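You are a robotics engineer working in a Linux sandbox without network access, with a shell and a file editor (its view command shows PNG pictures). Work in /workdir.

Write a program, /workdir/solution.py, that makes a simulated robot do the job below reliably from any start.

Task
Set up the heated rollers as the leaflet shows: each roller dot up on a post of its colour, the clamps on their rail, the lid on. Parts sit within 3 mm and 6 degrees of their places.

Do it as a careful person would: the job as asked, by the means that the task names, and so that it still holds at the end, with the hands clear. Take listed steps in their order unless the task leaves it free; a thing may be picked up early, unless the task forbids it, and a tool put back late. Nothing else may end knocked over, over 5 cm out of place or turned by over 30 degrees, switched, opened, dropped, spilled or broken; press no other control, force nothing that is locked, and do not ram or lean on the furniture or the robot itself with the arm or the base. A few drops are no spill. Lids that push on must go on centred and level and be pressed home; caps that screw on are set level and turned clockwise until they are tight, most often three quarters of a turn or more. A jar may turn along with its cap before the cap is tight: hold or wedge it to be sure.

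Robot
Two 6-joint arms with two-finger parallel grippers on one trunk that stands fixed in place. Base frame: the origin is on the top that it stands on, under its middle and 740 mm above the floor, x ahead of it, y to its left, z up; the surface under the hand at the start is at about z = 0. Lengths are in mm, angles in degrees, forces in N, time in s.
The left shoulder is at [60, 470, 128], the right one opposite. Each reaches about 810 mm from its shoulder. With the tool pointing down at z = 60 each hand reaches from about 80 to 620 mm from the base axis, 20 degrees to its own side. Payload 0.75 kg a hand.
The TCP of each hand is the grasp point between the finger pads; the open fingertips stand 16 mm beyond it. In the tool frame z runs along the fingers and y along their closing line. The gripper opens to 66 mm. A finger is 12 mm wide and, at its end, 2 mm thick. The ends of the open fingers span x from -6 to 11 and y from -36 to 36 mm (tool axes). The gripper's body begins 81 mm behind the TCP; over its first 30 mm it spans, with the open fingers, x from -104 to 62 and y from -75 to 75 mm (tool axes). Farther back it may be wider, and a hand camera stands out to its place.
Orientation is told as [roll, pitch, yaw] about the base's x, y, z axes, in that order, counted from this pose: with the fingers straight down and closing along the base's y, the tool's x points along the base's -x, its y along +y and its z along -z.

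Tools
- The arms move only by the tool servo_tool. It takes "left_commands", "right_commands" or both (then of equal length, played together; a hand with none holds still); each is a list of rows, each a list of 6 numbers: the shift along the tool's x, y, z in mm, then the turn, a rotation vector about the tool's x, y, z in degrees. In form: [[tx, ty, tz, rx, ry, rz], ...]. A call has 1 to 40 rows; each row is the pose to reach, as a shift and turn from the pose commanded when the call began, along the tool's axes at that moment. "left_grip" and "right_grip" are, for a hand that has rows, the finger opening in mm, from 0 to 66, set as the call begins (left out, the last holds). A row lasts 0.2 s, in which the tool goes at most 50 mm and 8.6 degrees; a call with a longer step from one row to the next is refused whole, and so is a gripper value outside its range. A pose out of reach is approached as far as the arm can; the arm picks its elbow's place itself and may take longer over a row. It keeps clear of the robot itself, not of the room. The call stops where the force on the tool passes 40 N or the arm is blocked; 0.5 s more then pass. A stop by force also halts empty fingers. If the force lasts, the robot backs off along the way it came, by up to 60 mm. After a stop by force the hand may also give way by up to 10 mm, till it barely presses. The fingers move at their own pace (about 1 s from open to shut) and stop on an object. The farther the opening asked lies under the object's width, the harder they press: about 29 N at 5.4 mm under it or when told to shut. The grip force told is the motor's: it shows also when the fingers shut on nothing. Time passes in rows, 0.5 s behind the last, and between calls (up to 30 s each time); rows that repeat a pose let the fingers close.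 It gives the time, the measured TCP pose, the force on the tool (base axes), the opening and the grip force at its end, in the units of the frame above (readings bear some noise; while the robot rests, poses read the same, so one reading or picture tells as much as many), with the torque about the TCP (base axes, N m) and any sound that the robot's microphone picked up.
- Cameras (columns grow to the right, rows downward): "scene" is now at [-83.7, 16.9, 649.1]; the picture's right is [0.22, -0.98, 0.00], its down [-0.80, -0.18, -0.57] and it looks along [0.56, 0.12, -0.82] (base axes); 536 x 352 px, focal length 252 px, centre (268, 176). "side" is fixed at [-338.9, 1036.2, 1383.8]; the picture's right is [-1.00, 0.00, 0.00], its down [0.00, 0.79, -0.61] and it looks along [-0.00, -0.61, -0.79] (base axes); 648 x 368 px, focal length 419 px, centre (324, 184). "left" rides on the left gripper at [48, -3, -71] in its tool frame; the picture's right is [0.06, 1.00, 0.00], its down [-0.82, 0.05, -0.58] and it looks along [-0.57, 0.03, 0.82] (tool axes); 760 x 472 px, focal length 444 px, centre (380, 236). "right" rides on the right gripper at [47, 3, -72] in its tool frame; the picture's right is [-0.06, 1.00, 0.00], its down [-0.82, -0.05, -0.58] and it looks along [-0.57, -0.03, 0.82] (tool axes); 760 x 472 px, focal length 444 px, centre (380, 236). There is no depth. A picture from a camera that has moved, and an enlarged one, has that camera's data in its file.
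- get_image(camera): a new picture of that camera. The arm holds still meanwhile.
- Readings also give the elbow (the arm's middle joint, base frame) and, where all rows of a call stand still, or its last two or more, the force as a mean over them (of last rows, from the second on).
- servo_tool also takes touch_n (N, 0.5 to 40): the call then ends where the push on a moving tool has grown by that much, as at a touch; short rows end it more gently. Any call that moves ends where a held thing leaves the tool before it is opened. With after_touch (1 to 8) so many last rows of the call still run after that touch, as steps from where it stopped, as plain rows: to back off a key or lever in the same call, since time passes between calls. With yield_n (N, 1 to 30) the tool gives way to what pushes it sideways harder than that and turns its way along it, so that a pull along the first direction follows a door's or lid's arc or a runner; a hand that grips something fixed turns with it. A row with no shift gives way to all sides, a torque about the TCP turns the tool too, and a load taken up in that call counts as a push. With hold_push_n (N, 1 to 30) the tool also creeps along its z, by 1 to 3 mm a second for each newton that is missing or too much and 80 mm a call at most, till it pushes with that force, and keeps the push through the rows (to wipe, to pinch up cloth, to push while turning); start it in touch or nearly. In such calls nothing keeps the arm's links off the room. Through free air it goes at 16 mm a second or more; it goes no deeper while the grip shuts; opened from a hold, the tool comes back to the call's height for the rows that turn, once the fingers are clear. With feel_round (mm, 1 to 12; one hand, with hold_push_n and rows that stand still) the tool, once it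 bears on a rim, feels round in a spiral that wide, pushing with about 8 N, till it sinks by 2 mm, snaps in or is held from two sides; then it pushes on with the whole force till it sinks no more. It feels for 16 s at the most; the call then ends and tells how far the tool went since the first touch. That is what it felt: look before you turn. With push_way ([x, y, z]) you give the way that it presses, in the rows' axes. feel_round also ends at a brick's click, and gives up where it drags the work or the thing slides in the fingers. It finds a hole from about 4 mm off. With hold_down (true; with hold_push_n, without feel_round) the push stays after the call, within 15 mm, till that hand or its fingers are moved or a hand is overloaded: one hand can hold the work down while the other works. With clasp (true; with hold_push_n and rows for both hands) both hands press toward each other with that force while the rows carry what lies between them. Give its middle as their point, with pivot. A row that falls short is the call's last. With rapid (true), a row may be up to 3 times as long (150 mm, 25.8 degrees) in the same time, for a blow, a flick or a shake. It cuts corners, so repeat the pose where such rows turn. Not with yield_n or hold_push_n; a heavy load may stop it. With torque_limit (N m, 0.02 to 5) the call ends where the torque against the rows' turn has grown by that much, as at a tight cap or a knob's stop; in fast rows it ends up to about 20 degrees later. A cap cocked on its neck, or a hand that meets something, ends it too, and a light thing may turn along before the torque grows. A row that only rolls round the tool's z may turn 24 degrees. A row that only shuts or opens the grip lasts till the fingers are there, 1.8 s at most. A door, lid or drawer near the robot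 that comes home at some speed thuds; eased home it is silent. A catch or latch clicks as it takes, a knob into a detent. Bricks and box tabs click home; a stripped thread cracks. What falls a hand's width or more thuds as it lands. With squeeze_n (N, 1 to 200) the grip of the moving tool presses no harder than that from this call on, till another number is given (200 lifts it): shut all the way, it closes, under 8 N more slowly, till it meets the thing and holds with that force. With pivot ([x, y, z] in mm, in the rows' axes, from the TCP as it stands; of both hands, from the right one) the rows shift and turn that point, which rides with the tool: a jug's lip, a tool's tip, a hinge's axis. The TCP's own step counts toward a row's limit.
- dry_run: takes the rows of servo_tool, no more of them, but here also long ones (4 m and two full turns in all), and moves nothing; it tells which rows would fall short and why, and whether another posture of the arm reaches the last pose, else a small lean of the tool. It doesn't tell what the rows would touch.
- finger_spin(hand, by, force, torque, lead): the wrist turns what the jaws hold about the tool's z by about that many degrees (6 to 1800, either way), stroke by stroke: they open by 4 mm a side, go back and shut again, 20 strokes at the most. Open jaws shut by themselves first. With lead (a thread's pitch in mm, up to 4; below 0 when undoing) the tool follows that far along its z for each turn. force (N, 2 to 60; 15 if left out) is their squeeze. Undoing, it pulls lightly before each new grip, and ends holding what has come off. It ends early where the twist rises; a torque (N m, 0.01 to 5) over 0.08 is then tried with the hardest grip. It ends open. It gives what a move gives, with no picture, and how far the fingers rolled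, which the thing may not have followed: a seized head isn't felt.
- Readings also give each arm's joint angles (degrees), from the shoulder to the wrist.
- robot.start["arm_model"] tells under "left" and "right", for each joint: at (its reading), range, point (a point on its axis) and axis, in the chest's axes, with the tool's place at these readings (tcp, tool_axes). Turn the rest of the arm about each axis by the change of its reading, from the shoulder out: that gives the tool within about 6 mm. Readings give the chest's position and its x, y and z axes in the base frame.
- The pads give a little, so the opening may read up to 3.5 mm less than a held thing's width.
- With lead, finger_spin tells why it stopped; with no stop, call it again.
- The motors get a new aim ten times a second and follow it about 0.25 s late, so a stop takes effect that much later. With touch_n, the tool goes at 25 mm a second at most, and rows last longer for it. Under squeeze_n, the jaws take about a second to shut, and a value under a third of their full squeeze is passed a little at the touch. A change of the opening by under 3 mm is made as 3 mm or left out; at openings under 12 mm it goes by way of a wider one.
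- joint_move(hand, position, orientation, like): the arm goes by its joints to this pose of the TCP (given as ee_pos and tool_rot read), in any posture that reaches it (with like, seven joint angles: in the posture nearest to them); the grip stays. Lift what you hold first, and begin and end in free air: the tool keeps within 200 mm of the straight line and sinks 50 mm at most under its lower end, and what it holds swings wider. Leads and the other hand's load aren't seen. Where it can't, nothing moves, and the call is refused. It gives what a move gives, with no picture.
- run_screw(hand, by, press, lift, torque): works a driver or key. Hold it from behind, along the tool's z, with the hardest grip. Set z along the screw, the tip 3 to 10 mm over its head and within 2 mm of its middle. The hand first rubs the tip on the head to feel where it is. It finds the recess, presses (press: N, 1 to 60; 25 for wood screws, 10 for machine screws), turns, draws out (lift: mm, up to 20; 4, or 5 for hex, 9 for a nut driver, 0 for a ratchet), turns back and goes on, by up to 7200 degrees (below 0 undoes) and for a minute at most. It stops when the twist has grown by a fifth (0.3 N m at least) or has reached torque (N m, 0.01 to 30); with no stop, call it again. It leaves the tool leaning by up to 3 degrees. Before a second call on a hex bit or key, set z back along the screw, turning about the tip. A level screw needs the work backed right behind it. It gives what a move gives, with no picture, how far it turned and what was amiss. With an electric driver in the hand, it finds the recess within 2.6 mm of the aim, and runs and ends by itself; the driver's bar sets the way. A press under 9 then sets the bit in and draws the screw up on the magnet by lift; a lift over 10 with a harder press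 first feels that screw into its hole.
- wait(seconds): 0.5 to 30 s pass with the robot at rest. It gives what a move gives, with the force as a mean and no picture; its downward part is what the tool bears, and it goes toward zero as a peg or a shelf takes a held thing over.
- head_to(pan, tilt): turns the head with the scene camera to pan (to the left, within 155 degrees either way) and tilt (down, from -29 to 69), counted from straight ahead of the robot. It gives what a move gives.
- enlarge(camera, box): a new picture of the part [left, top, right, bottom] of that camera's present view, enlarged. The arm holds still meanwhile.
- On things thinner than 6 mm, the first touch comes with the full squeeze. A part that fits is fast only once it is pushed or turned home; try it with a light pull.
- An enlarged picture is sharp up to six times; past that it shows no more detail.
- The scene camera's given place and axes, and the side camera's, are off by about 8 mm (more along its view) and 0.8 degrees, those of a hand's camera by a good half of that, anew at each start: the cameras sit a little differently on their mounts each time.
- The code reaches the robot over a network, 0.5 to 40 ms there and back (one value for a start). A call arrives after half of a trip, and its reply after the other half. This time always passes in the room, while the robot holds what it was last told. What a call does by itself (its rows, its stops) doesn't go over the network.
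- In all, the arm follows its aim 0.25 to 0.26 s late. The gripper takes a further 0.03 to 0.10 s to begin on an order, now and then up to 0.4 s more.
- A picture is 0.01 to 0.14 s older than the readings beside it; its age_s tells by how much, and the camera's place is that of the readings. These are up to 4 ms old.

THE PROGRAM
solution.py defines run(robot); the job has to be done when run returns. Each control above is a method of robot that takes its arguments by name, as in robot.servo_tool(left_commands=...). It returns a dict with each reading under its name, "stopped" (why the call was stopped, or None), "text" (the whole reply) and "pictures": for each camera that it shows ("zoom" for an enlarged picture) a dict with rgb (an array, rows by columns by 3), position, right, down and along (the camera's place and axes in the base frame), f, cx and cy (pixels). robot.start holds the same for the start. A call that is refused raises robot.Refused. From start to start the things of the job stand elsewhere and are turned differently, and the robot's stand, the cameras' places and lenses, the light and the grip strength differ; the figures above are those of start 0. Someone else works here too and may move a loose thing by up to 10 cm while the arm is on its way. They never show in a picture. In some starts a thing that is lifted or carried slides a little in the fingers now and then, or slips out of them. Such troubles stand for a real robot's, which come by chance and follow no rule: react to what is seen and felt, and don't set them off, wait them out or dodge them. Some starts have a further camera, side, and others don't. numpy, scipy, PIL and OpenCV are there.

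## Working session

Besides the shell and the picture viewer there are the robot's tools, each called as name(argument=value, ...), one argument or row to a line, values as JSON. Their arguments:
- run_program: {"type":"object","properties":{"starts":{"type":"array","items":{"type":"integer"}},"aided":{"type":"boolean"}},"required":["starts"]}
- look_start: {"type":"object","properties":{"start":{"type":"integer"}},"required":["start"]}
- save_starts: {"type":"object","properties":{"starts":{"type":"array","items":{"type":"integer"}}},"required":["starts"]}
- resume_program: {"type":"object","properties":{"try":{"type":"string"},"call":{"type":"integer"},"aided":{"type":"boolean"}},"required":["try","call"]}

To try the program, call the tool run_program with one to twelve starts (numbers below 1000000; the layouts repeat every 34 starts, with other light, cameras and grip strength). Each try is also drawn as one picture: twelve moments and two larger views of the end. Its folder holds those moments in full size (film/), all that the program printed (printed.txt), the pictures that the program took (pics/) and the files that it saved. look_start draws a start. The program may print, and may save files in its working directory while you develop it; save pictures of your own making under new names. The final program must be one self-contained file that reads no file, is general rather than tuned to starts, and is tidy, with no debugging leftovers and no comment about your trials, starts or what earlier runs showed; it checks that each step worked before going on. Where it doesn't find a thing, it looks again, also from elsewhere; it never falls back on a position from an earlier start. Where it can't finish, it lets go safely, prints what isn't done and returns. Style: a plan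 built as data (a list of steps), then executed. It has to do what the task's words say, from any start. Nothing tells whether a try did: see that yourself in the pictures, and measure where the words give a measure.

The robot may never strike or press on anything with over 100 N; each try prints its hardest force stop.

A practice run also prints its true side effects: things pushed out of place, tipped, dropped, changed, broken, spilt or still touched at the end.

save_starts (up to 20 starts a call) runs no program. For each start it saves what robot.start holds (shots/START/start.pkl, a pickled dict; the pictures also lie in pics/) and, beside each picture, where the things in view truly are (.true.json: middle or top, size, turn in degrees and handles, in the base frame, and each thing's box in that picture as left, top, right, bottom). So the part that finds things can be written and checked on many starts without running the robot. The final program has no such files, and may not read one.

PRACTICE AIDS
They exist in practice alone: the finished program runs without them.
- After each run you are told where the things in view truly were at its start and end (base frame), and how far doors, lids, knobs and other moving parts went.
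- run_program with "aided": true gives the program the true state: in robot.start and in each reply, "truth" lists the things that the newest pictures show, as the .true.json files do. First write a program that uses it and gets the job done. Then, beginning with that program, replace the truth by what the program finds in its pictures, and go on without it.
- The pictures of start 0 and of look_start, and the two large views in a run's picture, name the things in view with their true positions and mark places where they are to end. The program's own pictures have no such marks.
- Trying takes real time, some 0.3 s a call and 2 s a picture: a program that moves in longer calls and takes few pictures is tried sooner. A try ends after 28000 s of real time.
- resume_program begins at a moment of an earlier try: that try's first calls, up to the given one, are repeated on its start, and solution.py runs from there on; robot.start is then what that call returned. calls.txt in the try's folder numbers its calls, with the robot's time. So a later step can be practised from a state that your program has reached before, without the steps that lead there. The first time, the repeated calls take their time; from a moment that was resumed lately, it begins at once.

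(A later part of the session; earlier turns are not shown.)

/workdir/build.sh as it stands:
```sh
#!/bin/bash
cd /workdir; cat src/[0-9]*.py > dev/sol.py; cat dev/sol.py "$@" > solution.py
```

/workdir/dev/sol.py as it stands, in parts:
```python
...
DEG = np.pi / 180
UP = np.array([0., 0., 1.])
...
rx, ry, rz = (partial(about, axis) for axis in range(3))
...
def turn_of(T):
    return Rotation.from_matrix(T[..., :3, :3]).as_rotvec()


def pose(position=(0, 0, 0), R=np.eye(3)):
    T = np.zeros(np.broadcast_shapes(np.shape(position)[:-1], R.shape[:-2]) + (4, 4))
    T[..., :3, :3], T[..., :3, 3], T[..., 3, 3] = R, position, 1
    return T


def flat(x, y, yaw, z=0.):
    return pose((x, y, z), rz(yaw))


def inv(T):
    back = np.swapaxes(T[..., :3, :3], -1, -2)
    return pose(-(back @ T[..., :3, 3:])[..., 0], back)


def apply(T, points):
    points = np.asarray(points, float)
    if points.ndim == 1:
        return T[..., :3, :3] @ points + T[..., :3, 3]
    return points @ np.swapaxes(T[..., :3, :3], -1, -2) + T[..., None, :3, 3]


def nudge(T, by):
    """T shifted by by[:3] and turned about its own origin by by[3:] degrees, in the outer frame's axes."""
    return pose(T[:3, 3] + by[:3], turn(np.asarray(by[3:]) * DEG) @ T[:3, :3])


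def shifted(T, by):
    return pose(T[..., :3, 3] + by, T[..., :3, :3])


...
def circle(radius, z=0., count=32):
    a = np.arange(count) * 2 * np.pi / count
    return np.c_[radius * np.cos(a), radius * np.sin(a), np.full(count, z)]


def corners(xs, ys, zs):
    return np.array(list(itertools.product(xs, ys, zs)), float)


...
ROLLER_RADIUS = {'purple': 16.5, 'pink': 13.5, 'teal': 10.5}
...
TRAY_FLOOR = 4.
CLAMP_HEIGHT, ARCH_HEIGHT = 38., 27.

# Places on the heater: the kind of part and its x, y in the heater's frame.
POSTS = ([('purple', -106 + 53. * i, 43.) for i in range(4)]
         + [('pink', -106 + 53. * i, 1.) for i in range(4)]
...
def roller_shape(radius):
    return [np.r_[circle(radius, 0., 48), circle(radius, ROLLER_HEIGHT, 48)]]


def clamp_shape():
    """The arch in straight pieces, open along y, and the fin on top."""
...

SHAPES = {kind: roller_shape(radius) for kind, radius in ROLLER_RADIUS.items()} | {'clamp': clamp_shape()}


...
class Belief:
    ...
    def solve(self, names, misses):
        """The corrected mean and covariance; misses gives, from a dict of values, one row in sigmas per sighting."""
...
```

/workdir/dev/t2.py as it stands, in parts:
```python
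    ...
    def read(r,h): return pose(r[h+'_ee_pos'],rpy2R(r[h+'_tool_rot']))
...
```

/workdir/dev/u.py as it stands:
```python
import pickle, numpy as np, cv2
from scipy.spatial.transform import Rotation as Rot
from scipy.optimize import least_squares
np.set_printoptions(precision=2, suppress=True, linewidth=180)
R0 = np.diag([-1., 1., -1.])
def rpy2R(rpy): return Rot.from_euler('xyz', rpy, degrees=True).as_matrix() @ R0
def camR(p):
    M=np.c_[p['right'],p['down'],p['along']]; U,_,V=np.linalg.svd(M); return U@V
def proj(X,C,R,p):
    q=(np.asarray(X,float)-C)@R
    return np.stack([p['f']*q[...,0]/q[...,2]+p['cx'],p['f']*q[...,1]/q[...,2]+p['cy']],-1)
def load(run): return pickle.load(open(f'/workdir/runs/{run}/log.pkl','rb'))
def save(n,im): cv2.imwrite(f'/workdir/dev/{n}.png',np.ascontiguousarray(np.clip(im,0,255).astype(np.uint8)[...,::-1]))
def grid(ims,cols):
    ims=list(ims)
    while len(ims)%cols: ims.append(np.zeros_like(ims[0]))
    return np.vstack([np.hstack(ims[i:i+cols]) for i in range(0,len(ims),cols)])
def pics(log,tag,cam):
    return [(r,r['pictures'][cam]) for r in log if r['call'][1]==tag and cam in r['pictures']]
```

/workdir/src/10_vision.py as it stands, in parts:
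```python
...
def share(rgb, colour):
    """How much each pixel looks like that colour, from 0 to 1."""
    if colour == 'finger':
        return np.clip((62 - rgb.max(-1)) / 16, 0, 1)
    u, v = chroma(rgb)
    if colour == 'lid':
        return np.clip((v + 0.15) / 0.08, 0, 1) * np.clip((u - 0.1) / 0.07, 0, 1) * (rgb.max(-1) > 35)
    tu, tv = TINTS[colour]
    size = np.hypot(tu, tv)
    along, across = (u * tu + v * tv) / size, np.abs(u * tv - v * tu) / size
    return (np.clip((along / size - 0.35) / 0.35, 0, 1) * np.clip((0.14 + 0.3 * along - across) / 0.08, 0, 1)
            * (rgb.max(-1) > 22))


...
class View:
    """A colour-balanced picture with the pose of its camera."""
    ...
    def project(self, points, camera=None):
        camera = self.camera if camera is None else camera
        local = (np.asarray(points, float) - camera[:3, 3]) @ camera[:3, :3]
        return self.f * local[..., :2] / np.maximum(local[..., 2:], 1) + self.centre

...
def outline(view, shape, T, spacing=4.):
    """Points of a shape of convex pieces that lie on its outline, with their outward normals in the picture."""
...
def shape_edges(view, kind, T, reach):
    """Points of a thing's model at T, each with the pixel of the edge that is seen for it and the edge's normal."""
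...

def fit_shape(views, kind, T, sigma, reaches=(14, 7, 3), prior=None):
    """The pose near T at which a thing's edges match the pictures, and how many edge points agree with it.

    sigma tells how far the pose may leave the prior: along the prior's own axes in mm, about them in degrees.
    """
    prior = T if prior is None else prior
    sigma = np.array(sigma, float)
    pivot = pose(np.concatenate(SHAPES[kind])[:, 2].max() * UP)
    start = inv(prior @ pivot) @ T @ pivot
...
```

View /workdir/dev/g.png

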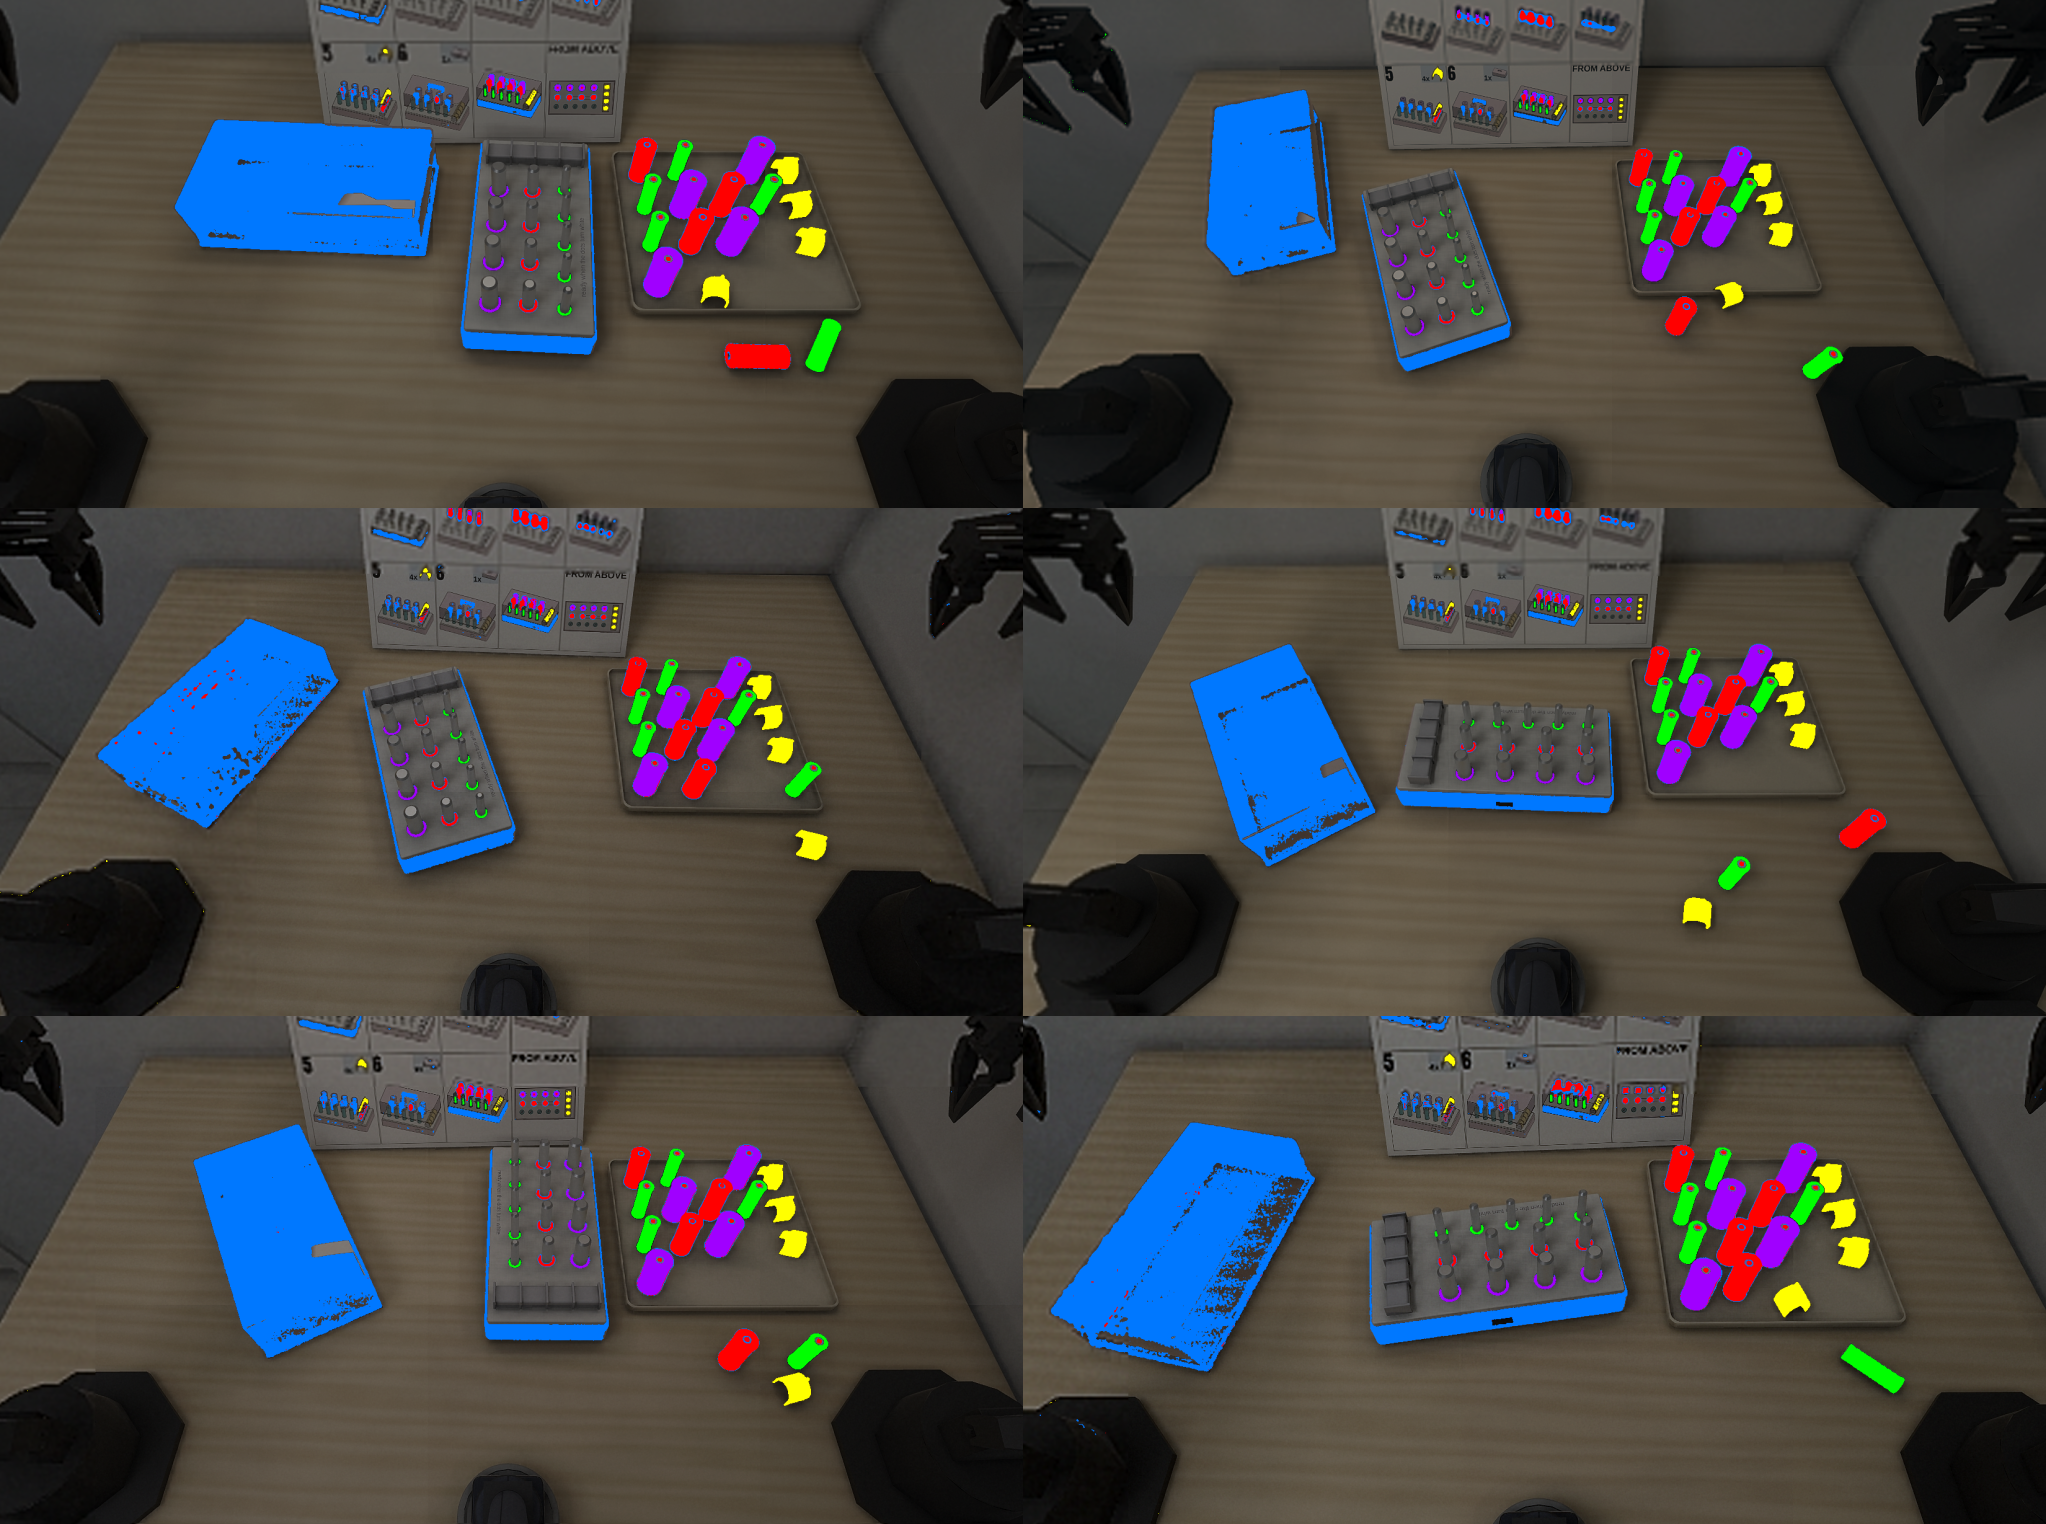

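```bash
cd /workdir && python - <<'E'
s=open('src/00_head.py').read()
s=s.replace('''CLAMP_HEIGHT, ARCH_HEIGHT = 38., 27.
''','''CLAMP_HEIGHT, ARCH_HEIGHT = 38., 27.
LID_HALF, LID_HEIGHT = (143., 73.), 77.
BAR_HALF, BAR_Z = (40., 6., 6.), 99.
''')
s=s.replace('''SHAPES = {kind: roller_shape(radius) for kind, radius in ROLLER_RADIUS.items()} | {'clamp': clamp_shape()}
''','''def lid_shape():
    return [corners(*[(-half, half) for half in LID_HALF], (0, LID_HEIGHT)),
            corners(*[(-half, half) for half in BAR_HALF]) + BAR_Z * UP]


SHAPES = {'clamp': clamp_shape(), 'lid': lid_shape(), **{kind: roller_shape(r) for kind, r in ROLLER_RADIUS.items()}}
MIDDLES = {kind: np.concatenate(shape)[:, 2].max() / 2 * UP for kind, shape in SHAPES.items()}


def rests(kind):
    """The ways in which a thing can rest on a level top, its middle over the origin; the first is upright."""
    if kind == 'lid':
        turns = [np.eye(3)]
    elif kind == 'clamp':
        turns = [np.eye(3), rx(90 * DEG), ry(122 * DEG)]
    else:
        turns = [np.eye(3), ry(90 * DEG), ry(180 * DEG)]
    poses = [pose(-R @ MIDDLES[kind], R) for R in turns]
    return [shifted(T, -apply(T, np.concatenate(SHAPES[kind]))[:, 2].min() * UP) for T in poses]
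''')
open('src/00_head.py','w').write(s)
s=open('src/10_vision.py').read()
s=s.replace("np.clip((v + 0.15) / 0.08, 0, 1) * np.clip((u - 0.1) / 0.07, 0, 1) * (rgb.max(-1) > 35)","np.clip((u + v + 0.02) / 0.1, 0, 1) * np.clip((u - 0.07) / 0.06, 0, 1) * (rgb.max(-1) > 35)")
a=s.index('def fit_shape(')
s=s[:a]+'''def fit_shape(views, kind, T, frame, sigma, reaches=(14, 7, 3)):
    """The pose near T at which a thing's edges match the pictures, and how many edge points agree with it.

    sigma tells how far the pose may leave T: along the frame's axes in mm, about them in degrees.
    """
    x, agree, local = np.zeros(6), 0, inv(frame) @ T

    def placed(x):
        return frame @ nudge(np.eye(4), x * sigma) @ local

    for reach in reaches:
        edges = [shape_edges(view, kind, placed(x), reach) for view in views]
        if sum(map(len, edges)) < 12:
            return T, 0

        def misses(x):
            at = placed(x)
            return np.concatenate([((view.project(apply(at, e[:, :3])) - e[:, 3:5]) * e[:, 5:]).sum(1)
                                   for view, e in zip(views, edges)])

        tolerance = max(0.7, reach / 5)
        for _ in range(6):
            miss = misses(x)
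            slope = np.stack([(misses(x + 0.01 * step) - miss) / 0.01 for step in np.eye(6)], 1)
            weighted = slope.T / (tolerance ** 2 + miss ** 2) / 2
            x = x - np.linalg.solve(weighted @ slope + np.eye(6), weighted @ miss + x)
        agree = int((np.abs(misses(x)) < 1.5).sum())
    return placed(x), agree
'''
open('src/10_vision.py','w').write(s)
E
./build.sh; cd dev; cat > m6.py <<'E'
from sol import *
import sol
from u import *
V,VR,gains,mounts,eL,eR=pickle.load(open('lidv.pkl','rb'))
def show(v,kind,T,box=None,sc=3):
    c=v.project(apply(T,MIDDLES[kind])).astype(int); r=box or 80
    im=cv2.resize(np.clip(v.rgb,0,255).astype(np.uint8),None,fx=sc,fy=sc,interpolation=cv2.INTER_CUBIC)
    pts,n=outline(v,SHAPES[kind],T,3)
    for q in v.project(apply(T,pts)): cv2.circle(im,tuple(np.round(q*sc-.5).astype(int)),1,(0,0,255),-1)
    for e in shape_edges(v,kind,T,3): cv2.circle(im,tuple(np.round(e[3:5]*sc-.5).astype(int)),1,(255,0,0),-1)
    im=np.pad(im,((r*sc,r*sc),(r*sc,r*sc),(0,0)))
    return im[c[1]*sc:(c[1]+2*r)*sc,c[0]*sc:(c[0]+2*r)*sc]
if __name__=='__main__':
    vs=[View(p,pose(C,R),gains['right']) for p,C,R in VR[:3]]
    T0=flat(339,-383,-15*DEG,4); F=pose(apply(T0,MIDDLES['clamp']))
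    def pr(T,n): print(T[:3,3],turn_of(T)/DEG,n)
    T,n=fit_shape(vs,'clamp',T0,F,(5,5,3,3,3,10)); pr(T,n)
    ims=[]
    for v in vs:
        T1,n=fit_shape([v],'clamp',T0,F,(5,5,3,3,3,10)); pr(T1,n); ims.append(show(v,'clamp',T1))
    ims+=[show(v,'clamp',T) for v in vs]
    save('g',grid(ims,3))
    vs=[View(p,pose(C,R),gains['left']) for p,C,R in V]
    T0=flat(344.6,293,27.9*DEG); F=pose(apply(T0,MIDDLES['lid']))
    for dims in ((143,73,77),(142,73,77),(143,72,77),(142,72,77),(143,73,76),(143,73,78),(142,73,76),(143,74,76),(144,74,76)):
        sol.LID_HALF=dims[:2]; sol.LID_HEIGHT=dims[2]; SHAPES['lid']=lid_shape()
        T,n=fit_shape(vs,'lid',T0,F,(5,5,.1,.1,.1,10))
        e=np.concatenate([((v.project(apply(T,e[:,:3]))-e[:,3:5])*e[:,5:]).sum(1) for v in vs for e in [shape_edges(v,'lid',T,4)]])
        print(dims,np.median(e).round(2),np.median(abs(e)).round(2),len(e),end=' '); pr(T,n)
E
python m6.py
```

```text
[ 338.41 -382.1     3.2 ] [ -0.07  -0.32 -15.55] 280
[ 338.6  -382.06    3.21] [ -0.27  -0.71 -14.94] 84
[ 338.07 -382.28    3.4 ] [  0.22   0.13 -15.18] 145
[ 338.9  -382.      2.41] [  0.63   0.43 -14.95] 89
(143, 73, 77) -0.64 0.78 702 [344.85 293.33   0.34] [-0.31 -0.07 28.18] 522
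(142, 73, 77) -0.81 0.88 700 [344.44 293.39   0.67] [-0.3  -0.15 28.21] 524
(143, 72, 77) -0.16 0.43 597 [345.68 291.81   0.15] [-0.13  0.01 27.81] 530
(142, 72, 77) -0.31 0.49 626 [345.13 291.75   0.44] [-0.05 -0.09 27.83] 467
(143, 73, 76) -0.64 0.81 704 [345.22 292.62   0.56] [-0.05 -0.08 27.94] 495
(143, 73, 78) -0.29 0.72 703 [344.66 293.98   0.14] [-0.36 -0.11 28.2 ] 566
(142, 73, 76) -0.76 0.91 700 [346.12 292.99   0.51] [-0.06 -0.16 27.92] 438
(143, 74, 76) -0.37 0.59 691 [344.75 293.41   0.56] [-0.19 -0.17 28.02] 626
(144, 74, 76) -0.28 0.64 695 [345.   293.5    0.31] [-0.24 -0.09 28.02] 630
```

View /workdir/dev/g.png

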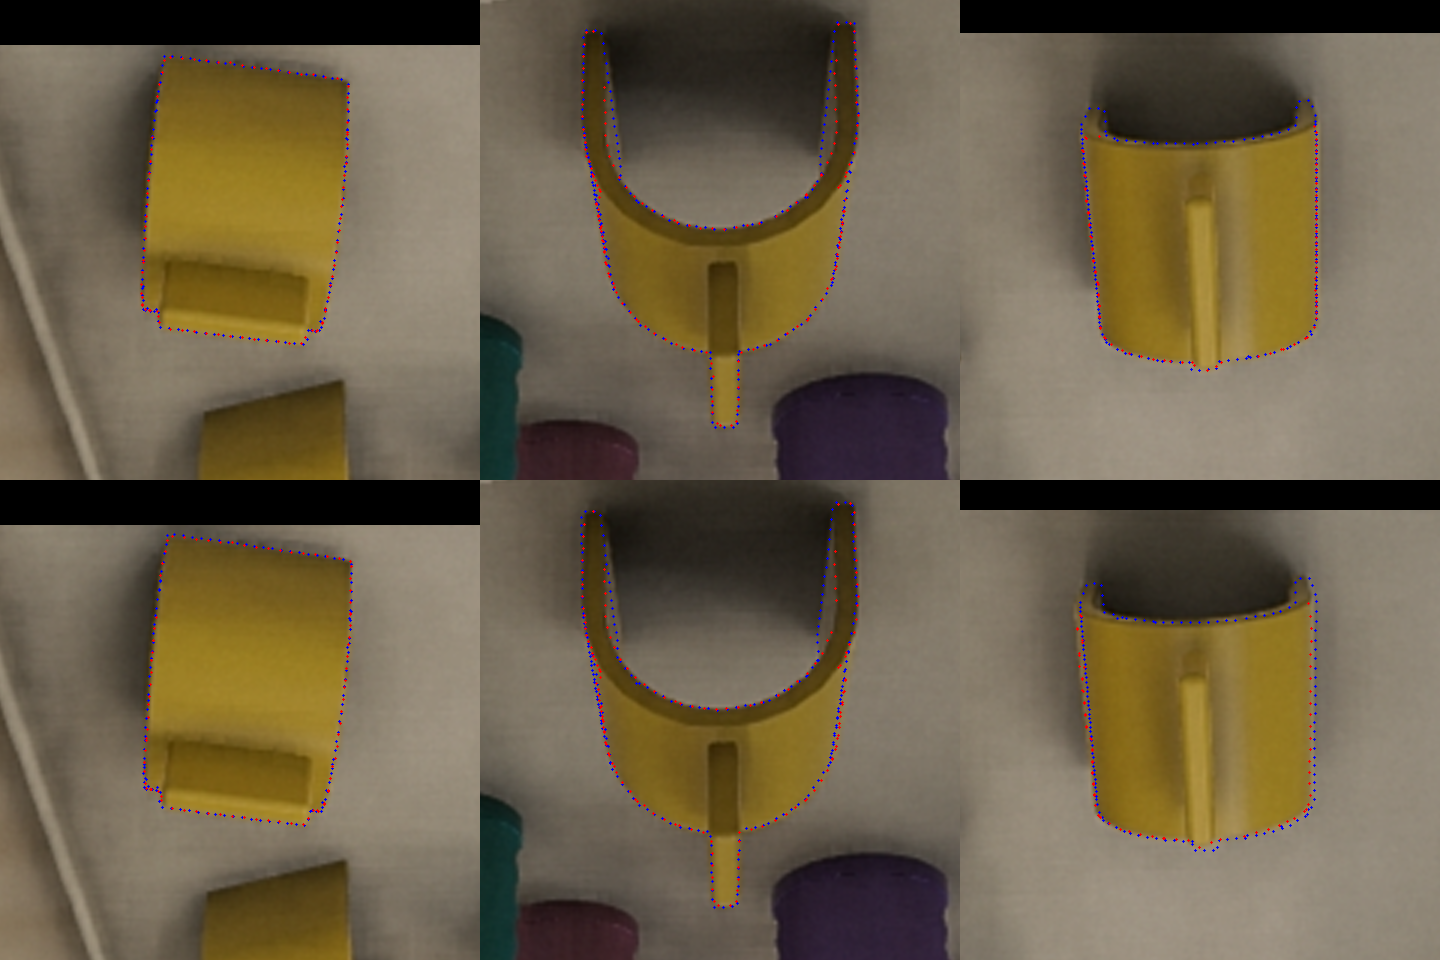

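```bash
cd /workdir && ls -la . src dev && cat build.sh && cat src/00_head.py
```

```text
.:
total 68
drwxr-xr-x  8 agent agent  4096 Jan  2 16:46 .
drwxr-xr-x 22 root  root   4096 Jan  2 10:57 ..
-rwxr-xr-x  1 agent agent    91 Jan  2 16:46 build.sh
drwxr-xr-x  2 agent agent  4096 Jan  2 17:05 dev
drwxr-xr-x  2 agent agent  4096 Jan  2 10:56 pics
drwxr-xr-x 18 agent agent  4096 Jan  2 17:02 runs
drwxr-xr-x 22 agent agent  4096 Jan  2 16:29 shots
-rw-r--r--  1 agent agent 31490 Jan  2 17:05 solution.py
drwxr-xr-x  2 agent agent  4096 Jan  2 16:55 src
drwxr-xr-x  3 agent agent  4096 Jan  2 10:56 start0

dev:
total 85724
drwxr-xr-x 2 agent agent     4096 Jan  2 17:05 .
drwxr-xr-x 8 agent agent     4096 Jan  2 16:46 ..
-rw-r--r-- 1 agent agent     2787 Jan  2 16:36 a1.py
-rw-r--r-- 1 agent agent     1158 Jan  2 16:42 a10.py
-rw-r--r-- 1 agent agent     1447 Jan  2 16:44 a11.py
-rw-r--r-- 1 agent agent     1372 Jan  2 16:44 a12.py
-rw-r--r-- 1 agent agent     1845 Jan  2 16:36 a2.py
-rw-r--r-- 1 agent agent     1170 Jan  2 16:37 a3.py
-rw-r--r-- 1 agent agent     1136 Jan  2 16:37 a4.py
-rw-r--r-- 1 agent agent     1646 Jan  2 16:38 a5.py
-rw-r--r-- 1 agent agent     3682 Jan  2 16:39 a6.py
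-rw-r--r-- 1 agent agent     1759 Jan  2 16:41 a7.py
-rw-r--r-- 1 agent agent     1502 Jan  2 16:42 a8.py
-rw-r--r-- 1 agent agent     1601 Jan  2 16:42 a9.py
-rw-r--r-- 1 agent agent     3843 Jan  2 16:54 cal.pkl
-rw-r--r-- 1 agent agent      947 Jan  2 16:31 e1.py
-rw-r--r-- 1 agent agent     1552 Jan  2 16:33 e2.py
-rw-r--r-- 1 agent agent     1354 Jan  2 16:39 e3.py
-rw-r--r-- 1 agent agent     2265 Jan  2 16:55 e4.py
-rw-r--r-- 1 agent agent      680 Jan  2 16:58 e5.py
-rw-r--r-- 1 agent agent      558 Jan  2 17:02 e6.py
-rw-r--r-- 1 agent agent     1889 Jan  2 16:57 f1.py
-rw-r--r-- 1 agent agent      374 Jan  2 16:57 f2.py
-rw-r--r-- 1 agent agent      336 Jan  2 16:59 f3.py
-rw-r--r-- 1 agent agent      682 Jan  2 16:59 f4.py
-rw-r--r-- 1 agent agent      202 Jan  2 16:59 f5.py
-rw-r--r-- 1 agent agent  1090228 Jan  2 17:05 g.png
-rw-r--r-- 1 agent agent  2676651 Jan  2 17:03 g2.png
-rw-r--r-- 1 agent agent      532 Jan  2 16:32 grid.py
-rw-r--r-- 1 agent agent 32302399 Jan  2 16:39 heatviews.pkl
-rw-r--r-- 1 agent agent 35531356 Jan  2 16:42 hv2.pkl
-rw-r--r-- 1 agent agent     1396 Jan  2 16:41 kin.py
-rw-r--r-- 1 agent agent     1946 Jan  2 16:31 lib0.py
-rw-r--r-- 1 agent agent 10767846 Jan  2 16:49 lidv.pkl
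-rw-r--r-- 1 agent agent  2265199 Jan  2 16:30 m0.png
-rw-r--r-- 1 agent agent  2829792 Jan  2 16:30 m1.png
-rw-r--r-- 1 agent agent      238 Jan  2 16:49 m1.py
-rw-r--r-- 1 agent agent     1252 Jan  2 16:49 m2.py
-rw-r--r-- 1 agent agent      684 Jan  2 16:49 m3.py
-rw-r--r-- 1 agent agent      541 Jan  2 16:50 m4.py
-rw-r--r-- 1 agent agent      594 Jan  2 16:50 m5.py
-rw-r--r-- 1 agent agent     1735 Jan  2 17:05 m6.py
-rw-r--r-- 1 agent agent     1142 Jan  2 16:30 mont.py
-rw-r--r-- 1 agent agent      278 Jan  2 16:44 mount_004_start13.pkl
-rw-r--r-- 1 agent agent      278 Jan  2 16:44 mount_004_start15.pkl
-rw-r--r-- 1 agent agent      278 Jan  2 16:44 mount_004_start3.pkl
-rw-r--r-- 1 agent agent    24361 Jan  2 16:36 pnp_004_start13.pkl
-rw-r--r-- 1 agent agent    24324 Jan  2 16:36 pnp_004_start15.pkl
-rw-r--r-- 1 agent agent    24241 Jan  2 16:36 pnp_004_start3.pkl
-rw-r--r-- 1 agent agent      344 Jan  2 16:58 rec.py
-rw-r--r-- 1 agent agent      757 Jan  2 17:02 s1.py
-rw-r--r-- 1 agent agent     1030 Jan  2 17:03 s2.py
-rw-r--r-- 1 agent agent    31490 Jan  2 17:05 sol.py
-rw-r--r-- 1 agent agent     1152 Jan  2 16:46 t1.py
-rw-r--r-- 1 agent agent     2408 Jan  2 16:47 t2.py
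-rw-r--r-- 1 agent agent      374 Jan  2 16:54 t3.py
-rw-r--r-- 1 agent agent      726 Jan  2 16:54 t4.py
-rw-r--r-- 1 agent agent      668 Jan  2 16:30 tab.py
-rw-r--r-- 1 agent agent     1028 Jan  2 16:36 u.py

src:
total 48
drwxr-xr-x 2 agent agent  4096 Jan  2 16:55 .
drwxr-xr-x 8 agent agent  4096 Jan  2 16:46 ..
-rw-r--r-- 1 agent agent  5732 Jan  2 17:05 00_head.py
-rw-r--r-- 1 agent agent 14841 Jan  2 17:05 10_vision.py
-rw-r--r-- 1 agent agent  6289 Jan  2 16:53 20_model.py
-rw-r--r-- 1 agent agent  4628 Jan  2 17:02 30_arm.py
#!/bin/bash
cd /workdir; cat src/[0-9]*.py > dev/sol.py; cat dev/sol.py "$@" > solution.py
"""Set up the heated rollers: purple, pink and teal rollers on their posts, the clamps on the rail, the lid on.

The scene camera finds the things.  The hand cameras calibrate the soft arms on the coloured rings and red
dots, and measure each part against its place just before it goes in.  Lengths are in mm; poses are 4 x 4
matrices in the base frame.
"""
import itertools
from dataclasses import dataclass
from functools import partial

import cv2
import numpy as np
from scipy.optimize import least_squares
from scipy.spatial.transform import Rotation

DEG = np.pi / 180
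UP = np.array([0., 0., 1.])


class Trouble(Exception):
    """A step didn't work; a new look and another try may help."""


# ---------------------------------------------------------------- geometry

def about(axis, angle):
    """The rotation about a coordinate axis; like the helpers below, it takes whole arrays too."""
    R = np.zeros(np.shape(angle) + (3, 3))
    i, j = (axis + 1) % 3, (axis + 2) % 3
    R[..., axis, axis] = 1
    R[..., i, i] = R[..., j, j] = np.cos(angle)
    R[..., j, i], R[..., i, j] = np.sin(angle), -np.sin(angle)
    return R


rx, ry, rz = (partial(about, axis) for axis in range(3))


def turn(vector):
    return cv2.Rodrigues(np.array(vector, float))[0]


def turn_of(T):
    return Rotation.from_matrix(T[..., :3, :3]).as_rotvec()


def pose(position=(0, 0, 0), R=np.eye(3)):
    T = np.zeros(np.broadcast_shapes(np.shape(position)[:-1], R.shape[:-2]) + (4, 4))
    T[..., :3, :3], T[..., :3, 3], T[..., 3, 3] = R, position, 1
    return T


def flat(x, y, yaw, z=0.):
    return pose((x, y, z), rz(yaw))


def inv(T):
    back = np.swapaxes(T[..., :3, :3], -1, -2)
    return pose(-(back @ T[..., :3, 3:])[..., 0], back)


def apply(T, points):
    points = np.asarray(points, float)
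    if points.ndim == 1:
        return T[..., :3, :3] @ points + T[..., :3, 3]
    return points @ np.swapaxes(T[..., :3, :3], -1, -2) + T[..., None, :3, 3]


def nudge(T, by):
    """T shifted by by[:3] and turned about its own origin by by[3:] degrees, in the outer frame's axes."""
    return pose(T[:3, 3] + by[:3], turn(np.asarray(by[3:]) * DEG) @ T[:3, :3])


def shifted(T, by):
    return pose(T[..., :3, 3] + by, T[..., :3, :3])


def between(A, B, part):
    """The pose that part of the way from A to B."""
    return nudge(A, part * np.r_[B[:3, 3] - A[:3, 3], turn_of(B @ inv(A)) / DEG])


def heading(vector):
    return np.arctan2(vector[..., 1], vector[..., 0])


def wrap(angle, period=2 * np.pi):
    return (angle + period / 2) % period - period / 2


def unit(v):
    return v / np.maximum(np.linalg.norm(v, axis=-1, keepdims=True), 1e-9)


def angle_between(a, b):
    return np.arccos(np.clip((unit(a) * unit(b)).sum(-1), -1, 1)) / DEG


def circle(radius, z=0., count=32):
    a = np.arange(count) * 2 * np.pi / count
    return np.c_[radius * np.cos(a), radius * np.sin(a), np.full(count, z)]


def corners(xs, ys, zs):
    return np.array(list(itertools.product(xs, ys, zs)), float)


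# ---------------------------------------------------------------- the things

ROLLER_RADIUS = {'purple': 16.5, 'pink': 13.5, 'teal': 10.5}
ROLLER_HEIGHT = 62.
DOT_RADIUS, HALO_RADIUS = 3., 5.5
RING_RADIUS = {'purple': 12.5, 'pink': 10.6, 'teal': 8.5}
POST_RADIUS = {'purple': 9., 'pink': 7., 'teal': 5.}
HEATER_HALF = (143., 74.)
LEDGE_Z, DECK_Z, RAIL_Z, POST_Z = 40., 48., 66., 94.
TRAY_FLOOR = 4.
CLAMP_HEIGHT, ARCH_HEIGHT = 38., 27.
LID_HALF, LID_HEIGHT = (143., 73.), 77.
BAR_HALF, BAR_Z = (40., 6., 6.), 99.

# Places on the heater: the kind of part and its x, y in the heater's frame.
POSTS = ([('purple', -106 + 53. * i, 43.) for i in range(4)]
         + [('pink', -106 + 53. * i, 1.) for i in range(4)]
         + [('teal', -110.05 + 41.75 * i, -38.9) for i in range(5)])
BAYS = [('clamp', 109., -46.5 + 31 * i) for i in range(4)]
PLACES = POSTS + BAYS + [('lid', 0., 0.)]


def roller_shape(radius):
    return [np.r_[circle(radius, 0., 48), circle(radius, ROLLER_HEIGHT, 48)]]


def clamp_shape():
    """The arch in straight pieces, open along y, and the fin on top."""
    a = np.linspace(0, np.pi, 9)
    outer, inner = [np.r_[[[r, 0]], np.c_[r * np.cos(a), ARCH_HEIGHT - 15 + r * np.sin(a)], [[-r, 0]]]
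                    for r in (15, 13)]
    pieces = [np.array([(x, y, z) for x, z in np.r_[outer[i:i + 2], inner[i:i + 2]] for y in (-13, 13)])
              for i in range(len(outer) - 1)]
    return pieces + [corners((-1.5, 1.5), (-10, 10), (ARCH_HEIGHT - 1, CLAMP_HEIGHT))]


def finger_shape(opening, side):
    """The tapering end of one finger in the tool frame."""
    sections = ((16., -1.7, 8.1, 7.7, 3.2), (-26., -8.8, 19., 17.9, 17.3))
    return np.array([(x, side * (opening / 2 + y), z) for z, far, near, back, thick in sections
                     for x, y in ((far, 0), (near, 0), (back, thick), (far + 3, thick))])


def lid_shape():
    return [corners(*[(-half, half) for half in LID_HALF], (0, LID_HEIGHT)),
            corners(*[(-half, half) for half in BAR_HALF]) + BAR_Z * UP]


SHAPES = {'clamp': clamp_shape(), 'lid': lid_shape(), **{kind: roller_shape(r) for kind, r in ROLLER_RADIUS.items()}}
MIDDLES = {kind: np.concatenate(shape)[:, 2].max() / 2 * UP for kind, shape in SHAPES.items()}


def rests(kind):
    """The ways in which a thing can rest on a level top, its middle over the origin; the first is upright."""
    if kind == 'lid':
        turns = [np.eye(3)]
    elif kind == 'clamp':
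        turns = [np.eye(3), rx(90 * DEG), ry(122 * DEG)]
    else:
        turns = [np.eye(3), ry(90 * DEG), ry(180 * DEG)]
    poses = [pose(-R @ MIDDLES[kind], R) for R in turns]
    return [shifted(T, -apply(T, np.concatenate(SHAPES[kind]))[:, 2].min() * UP) for T in poses]
```

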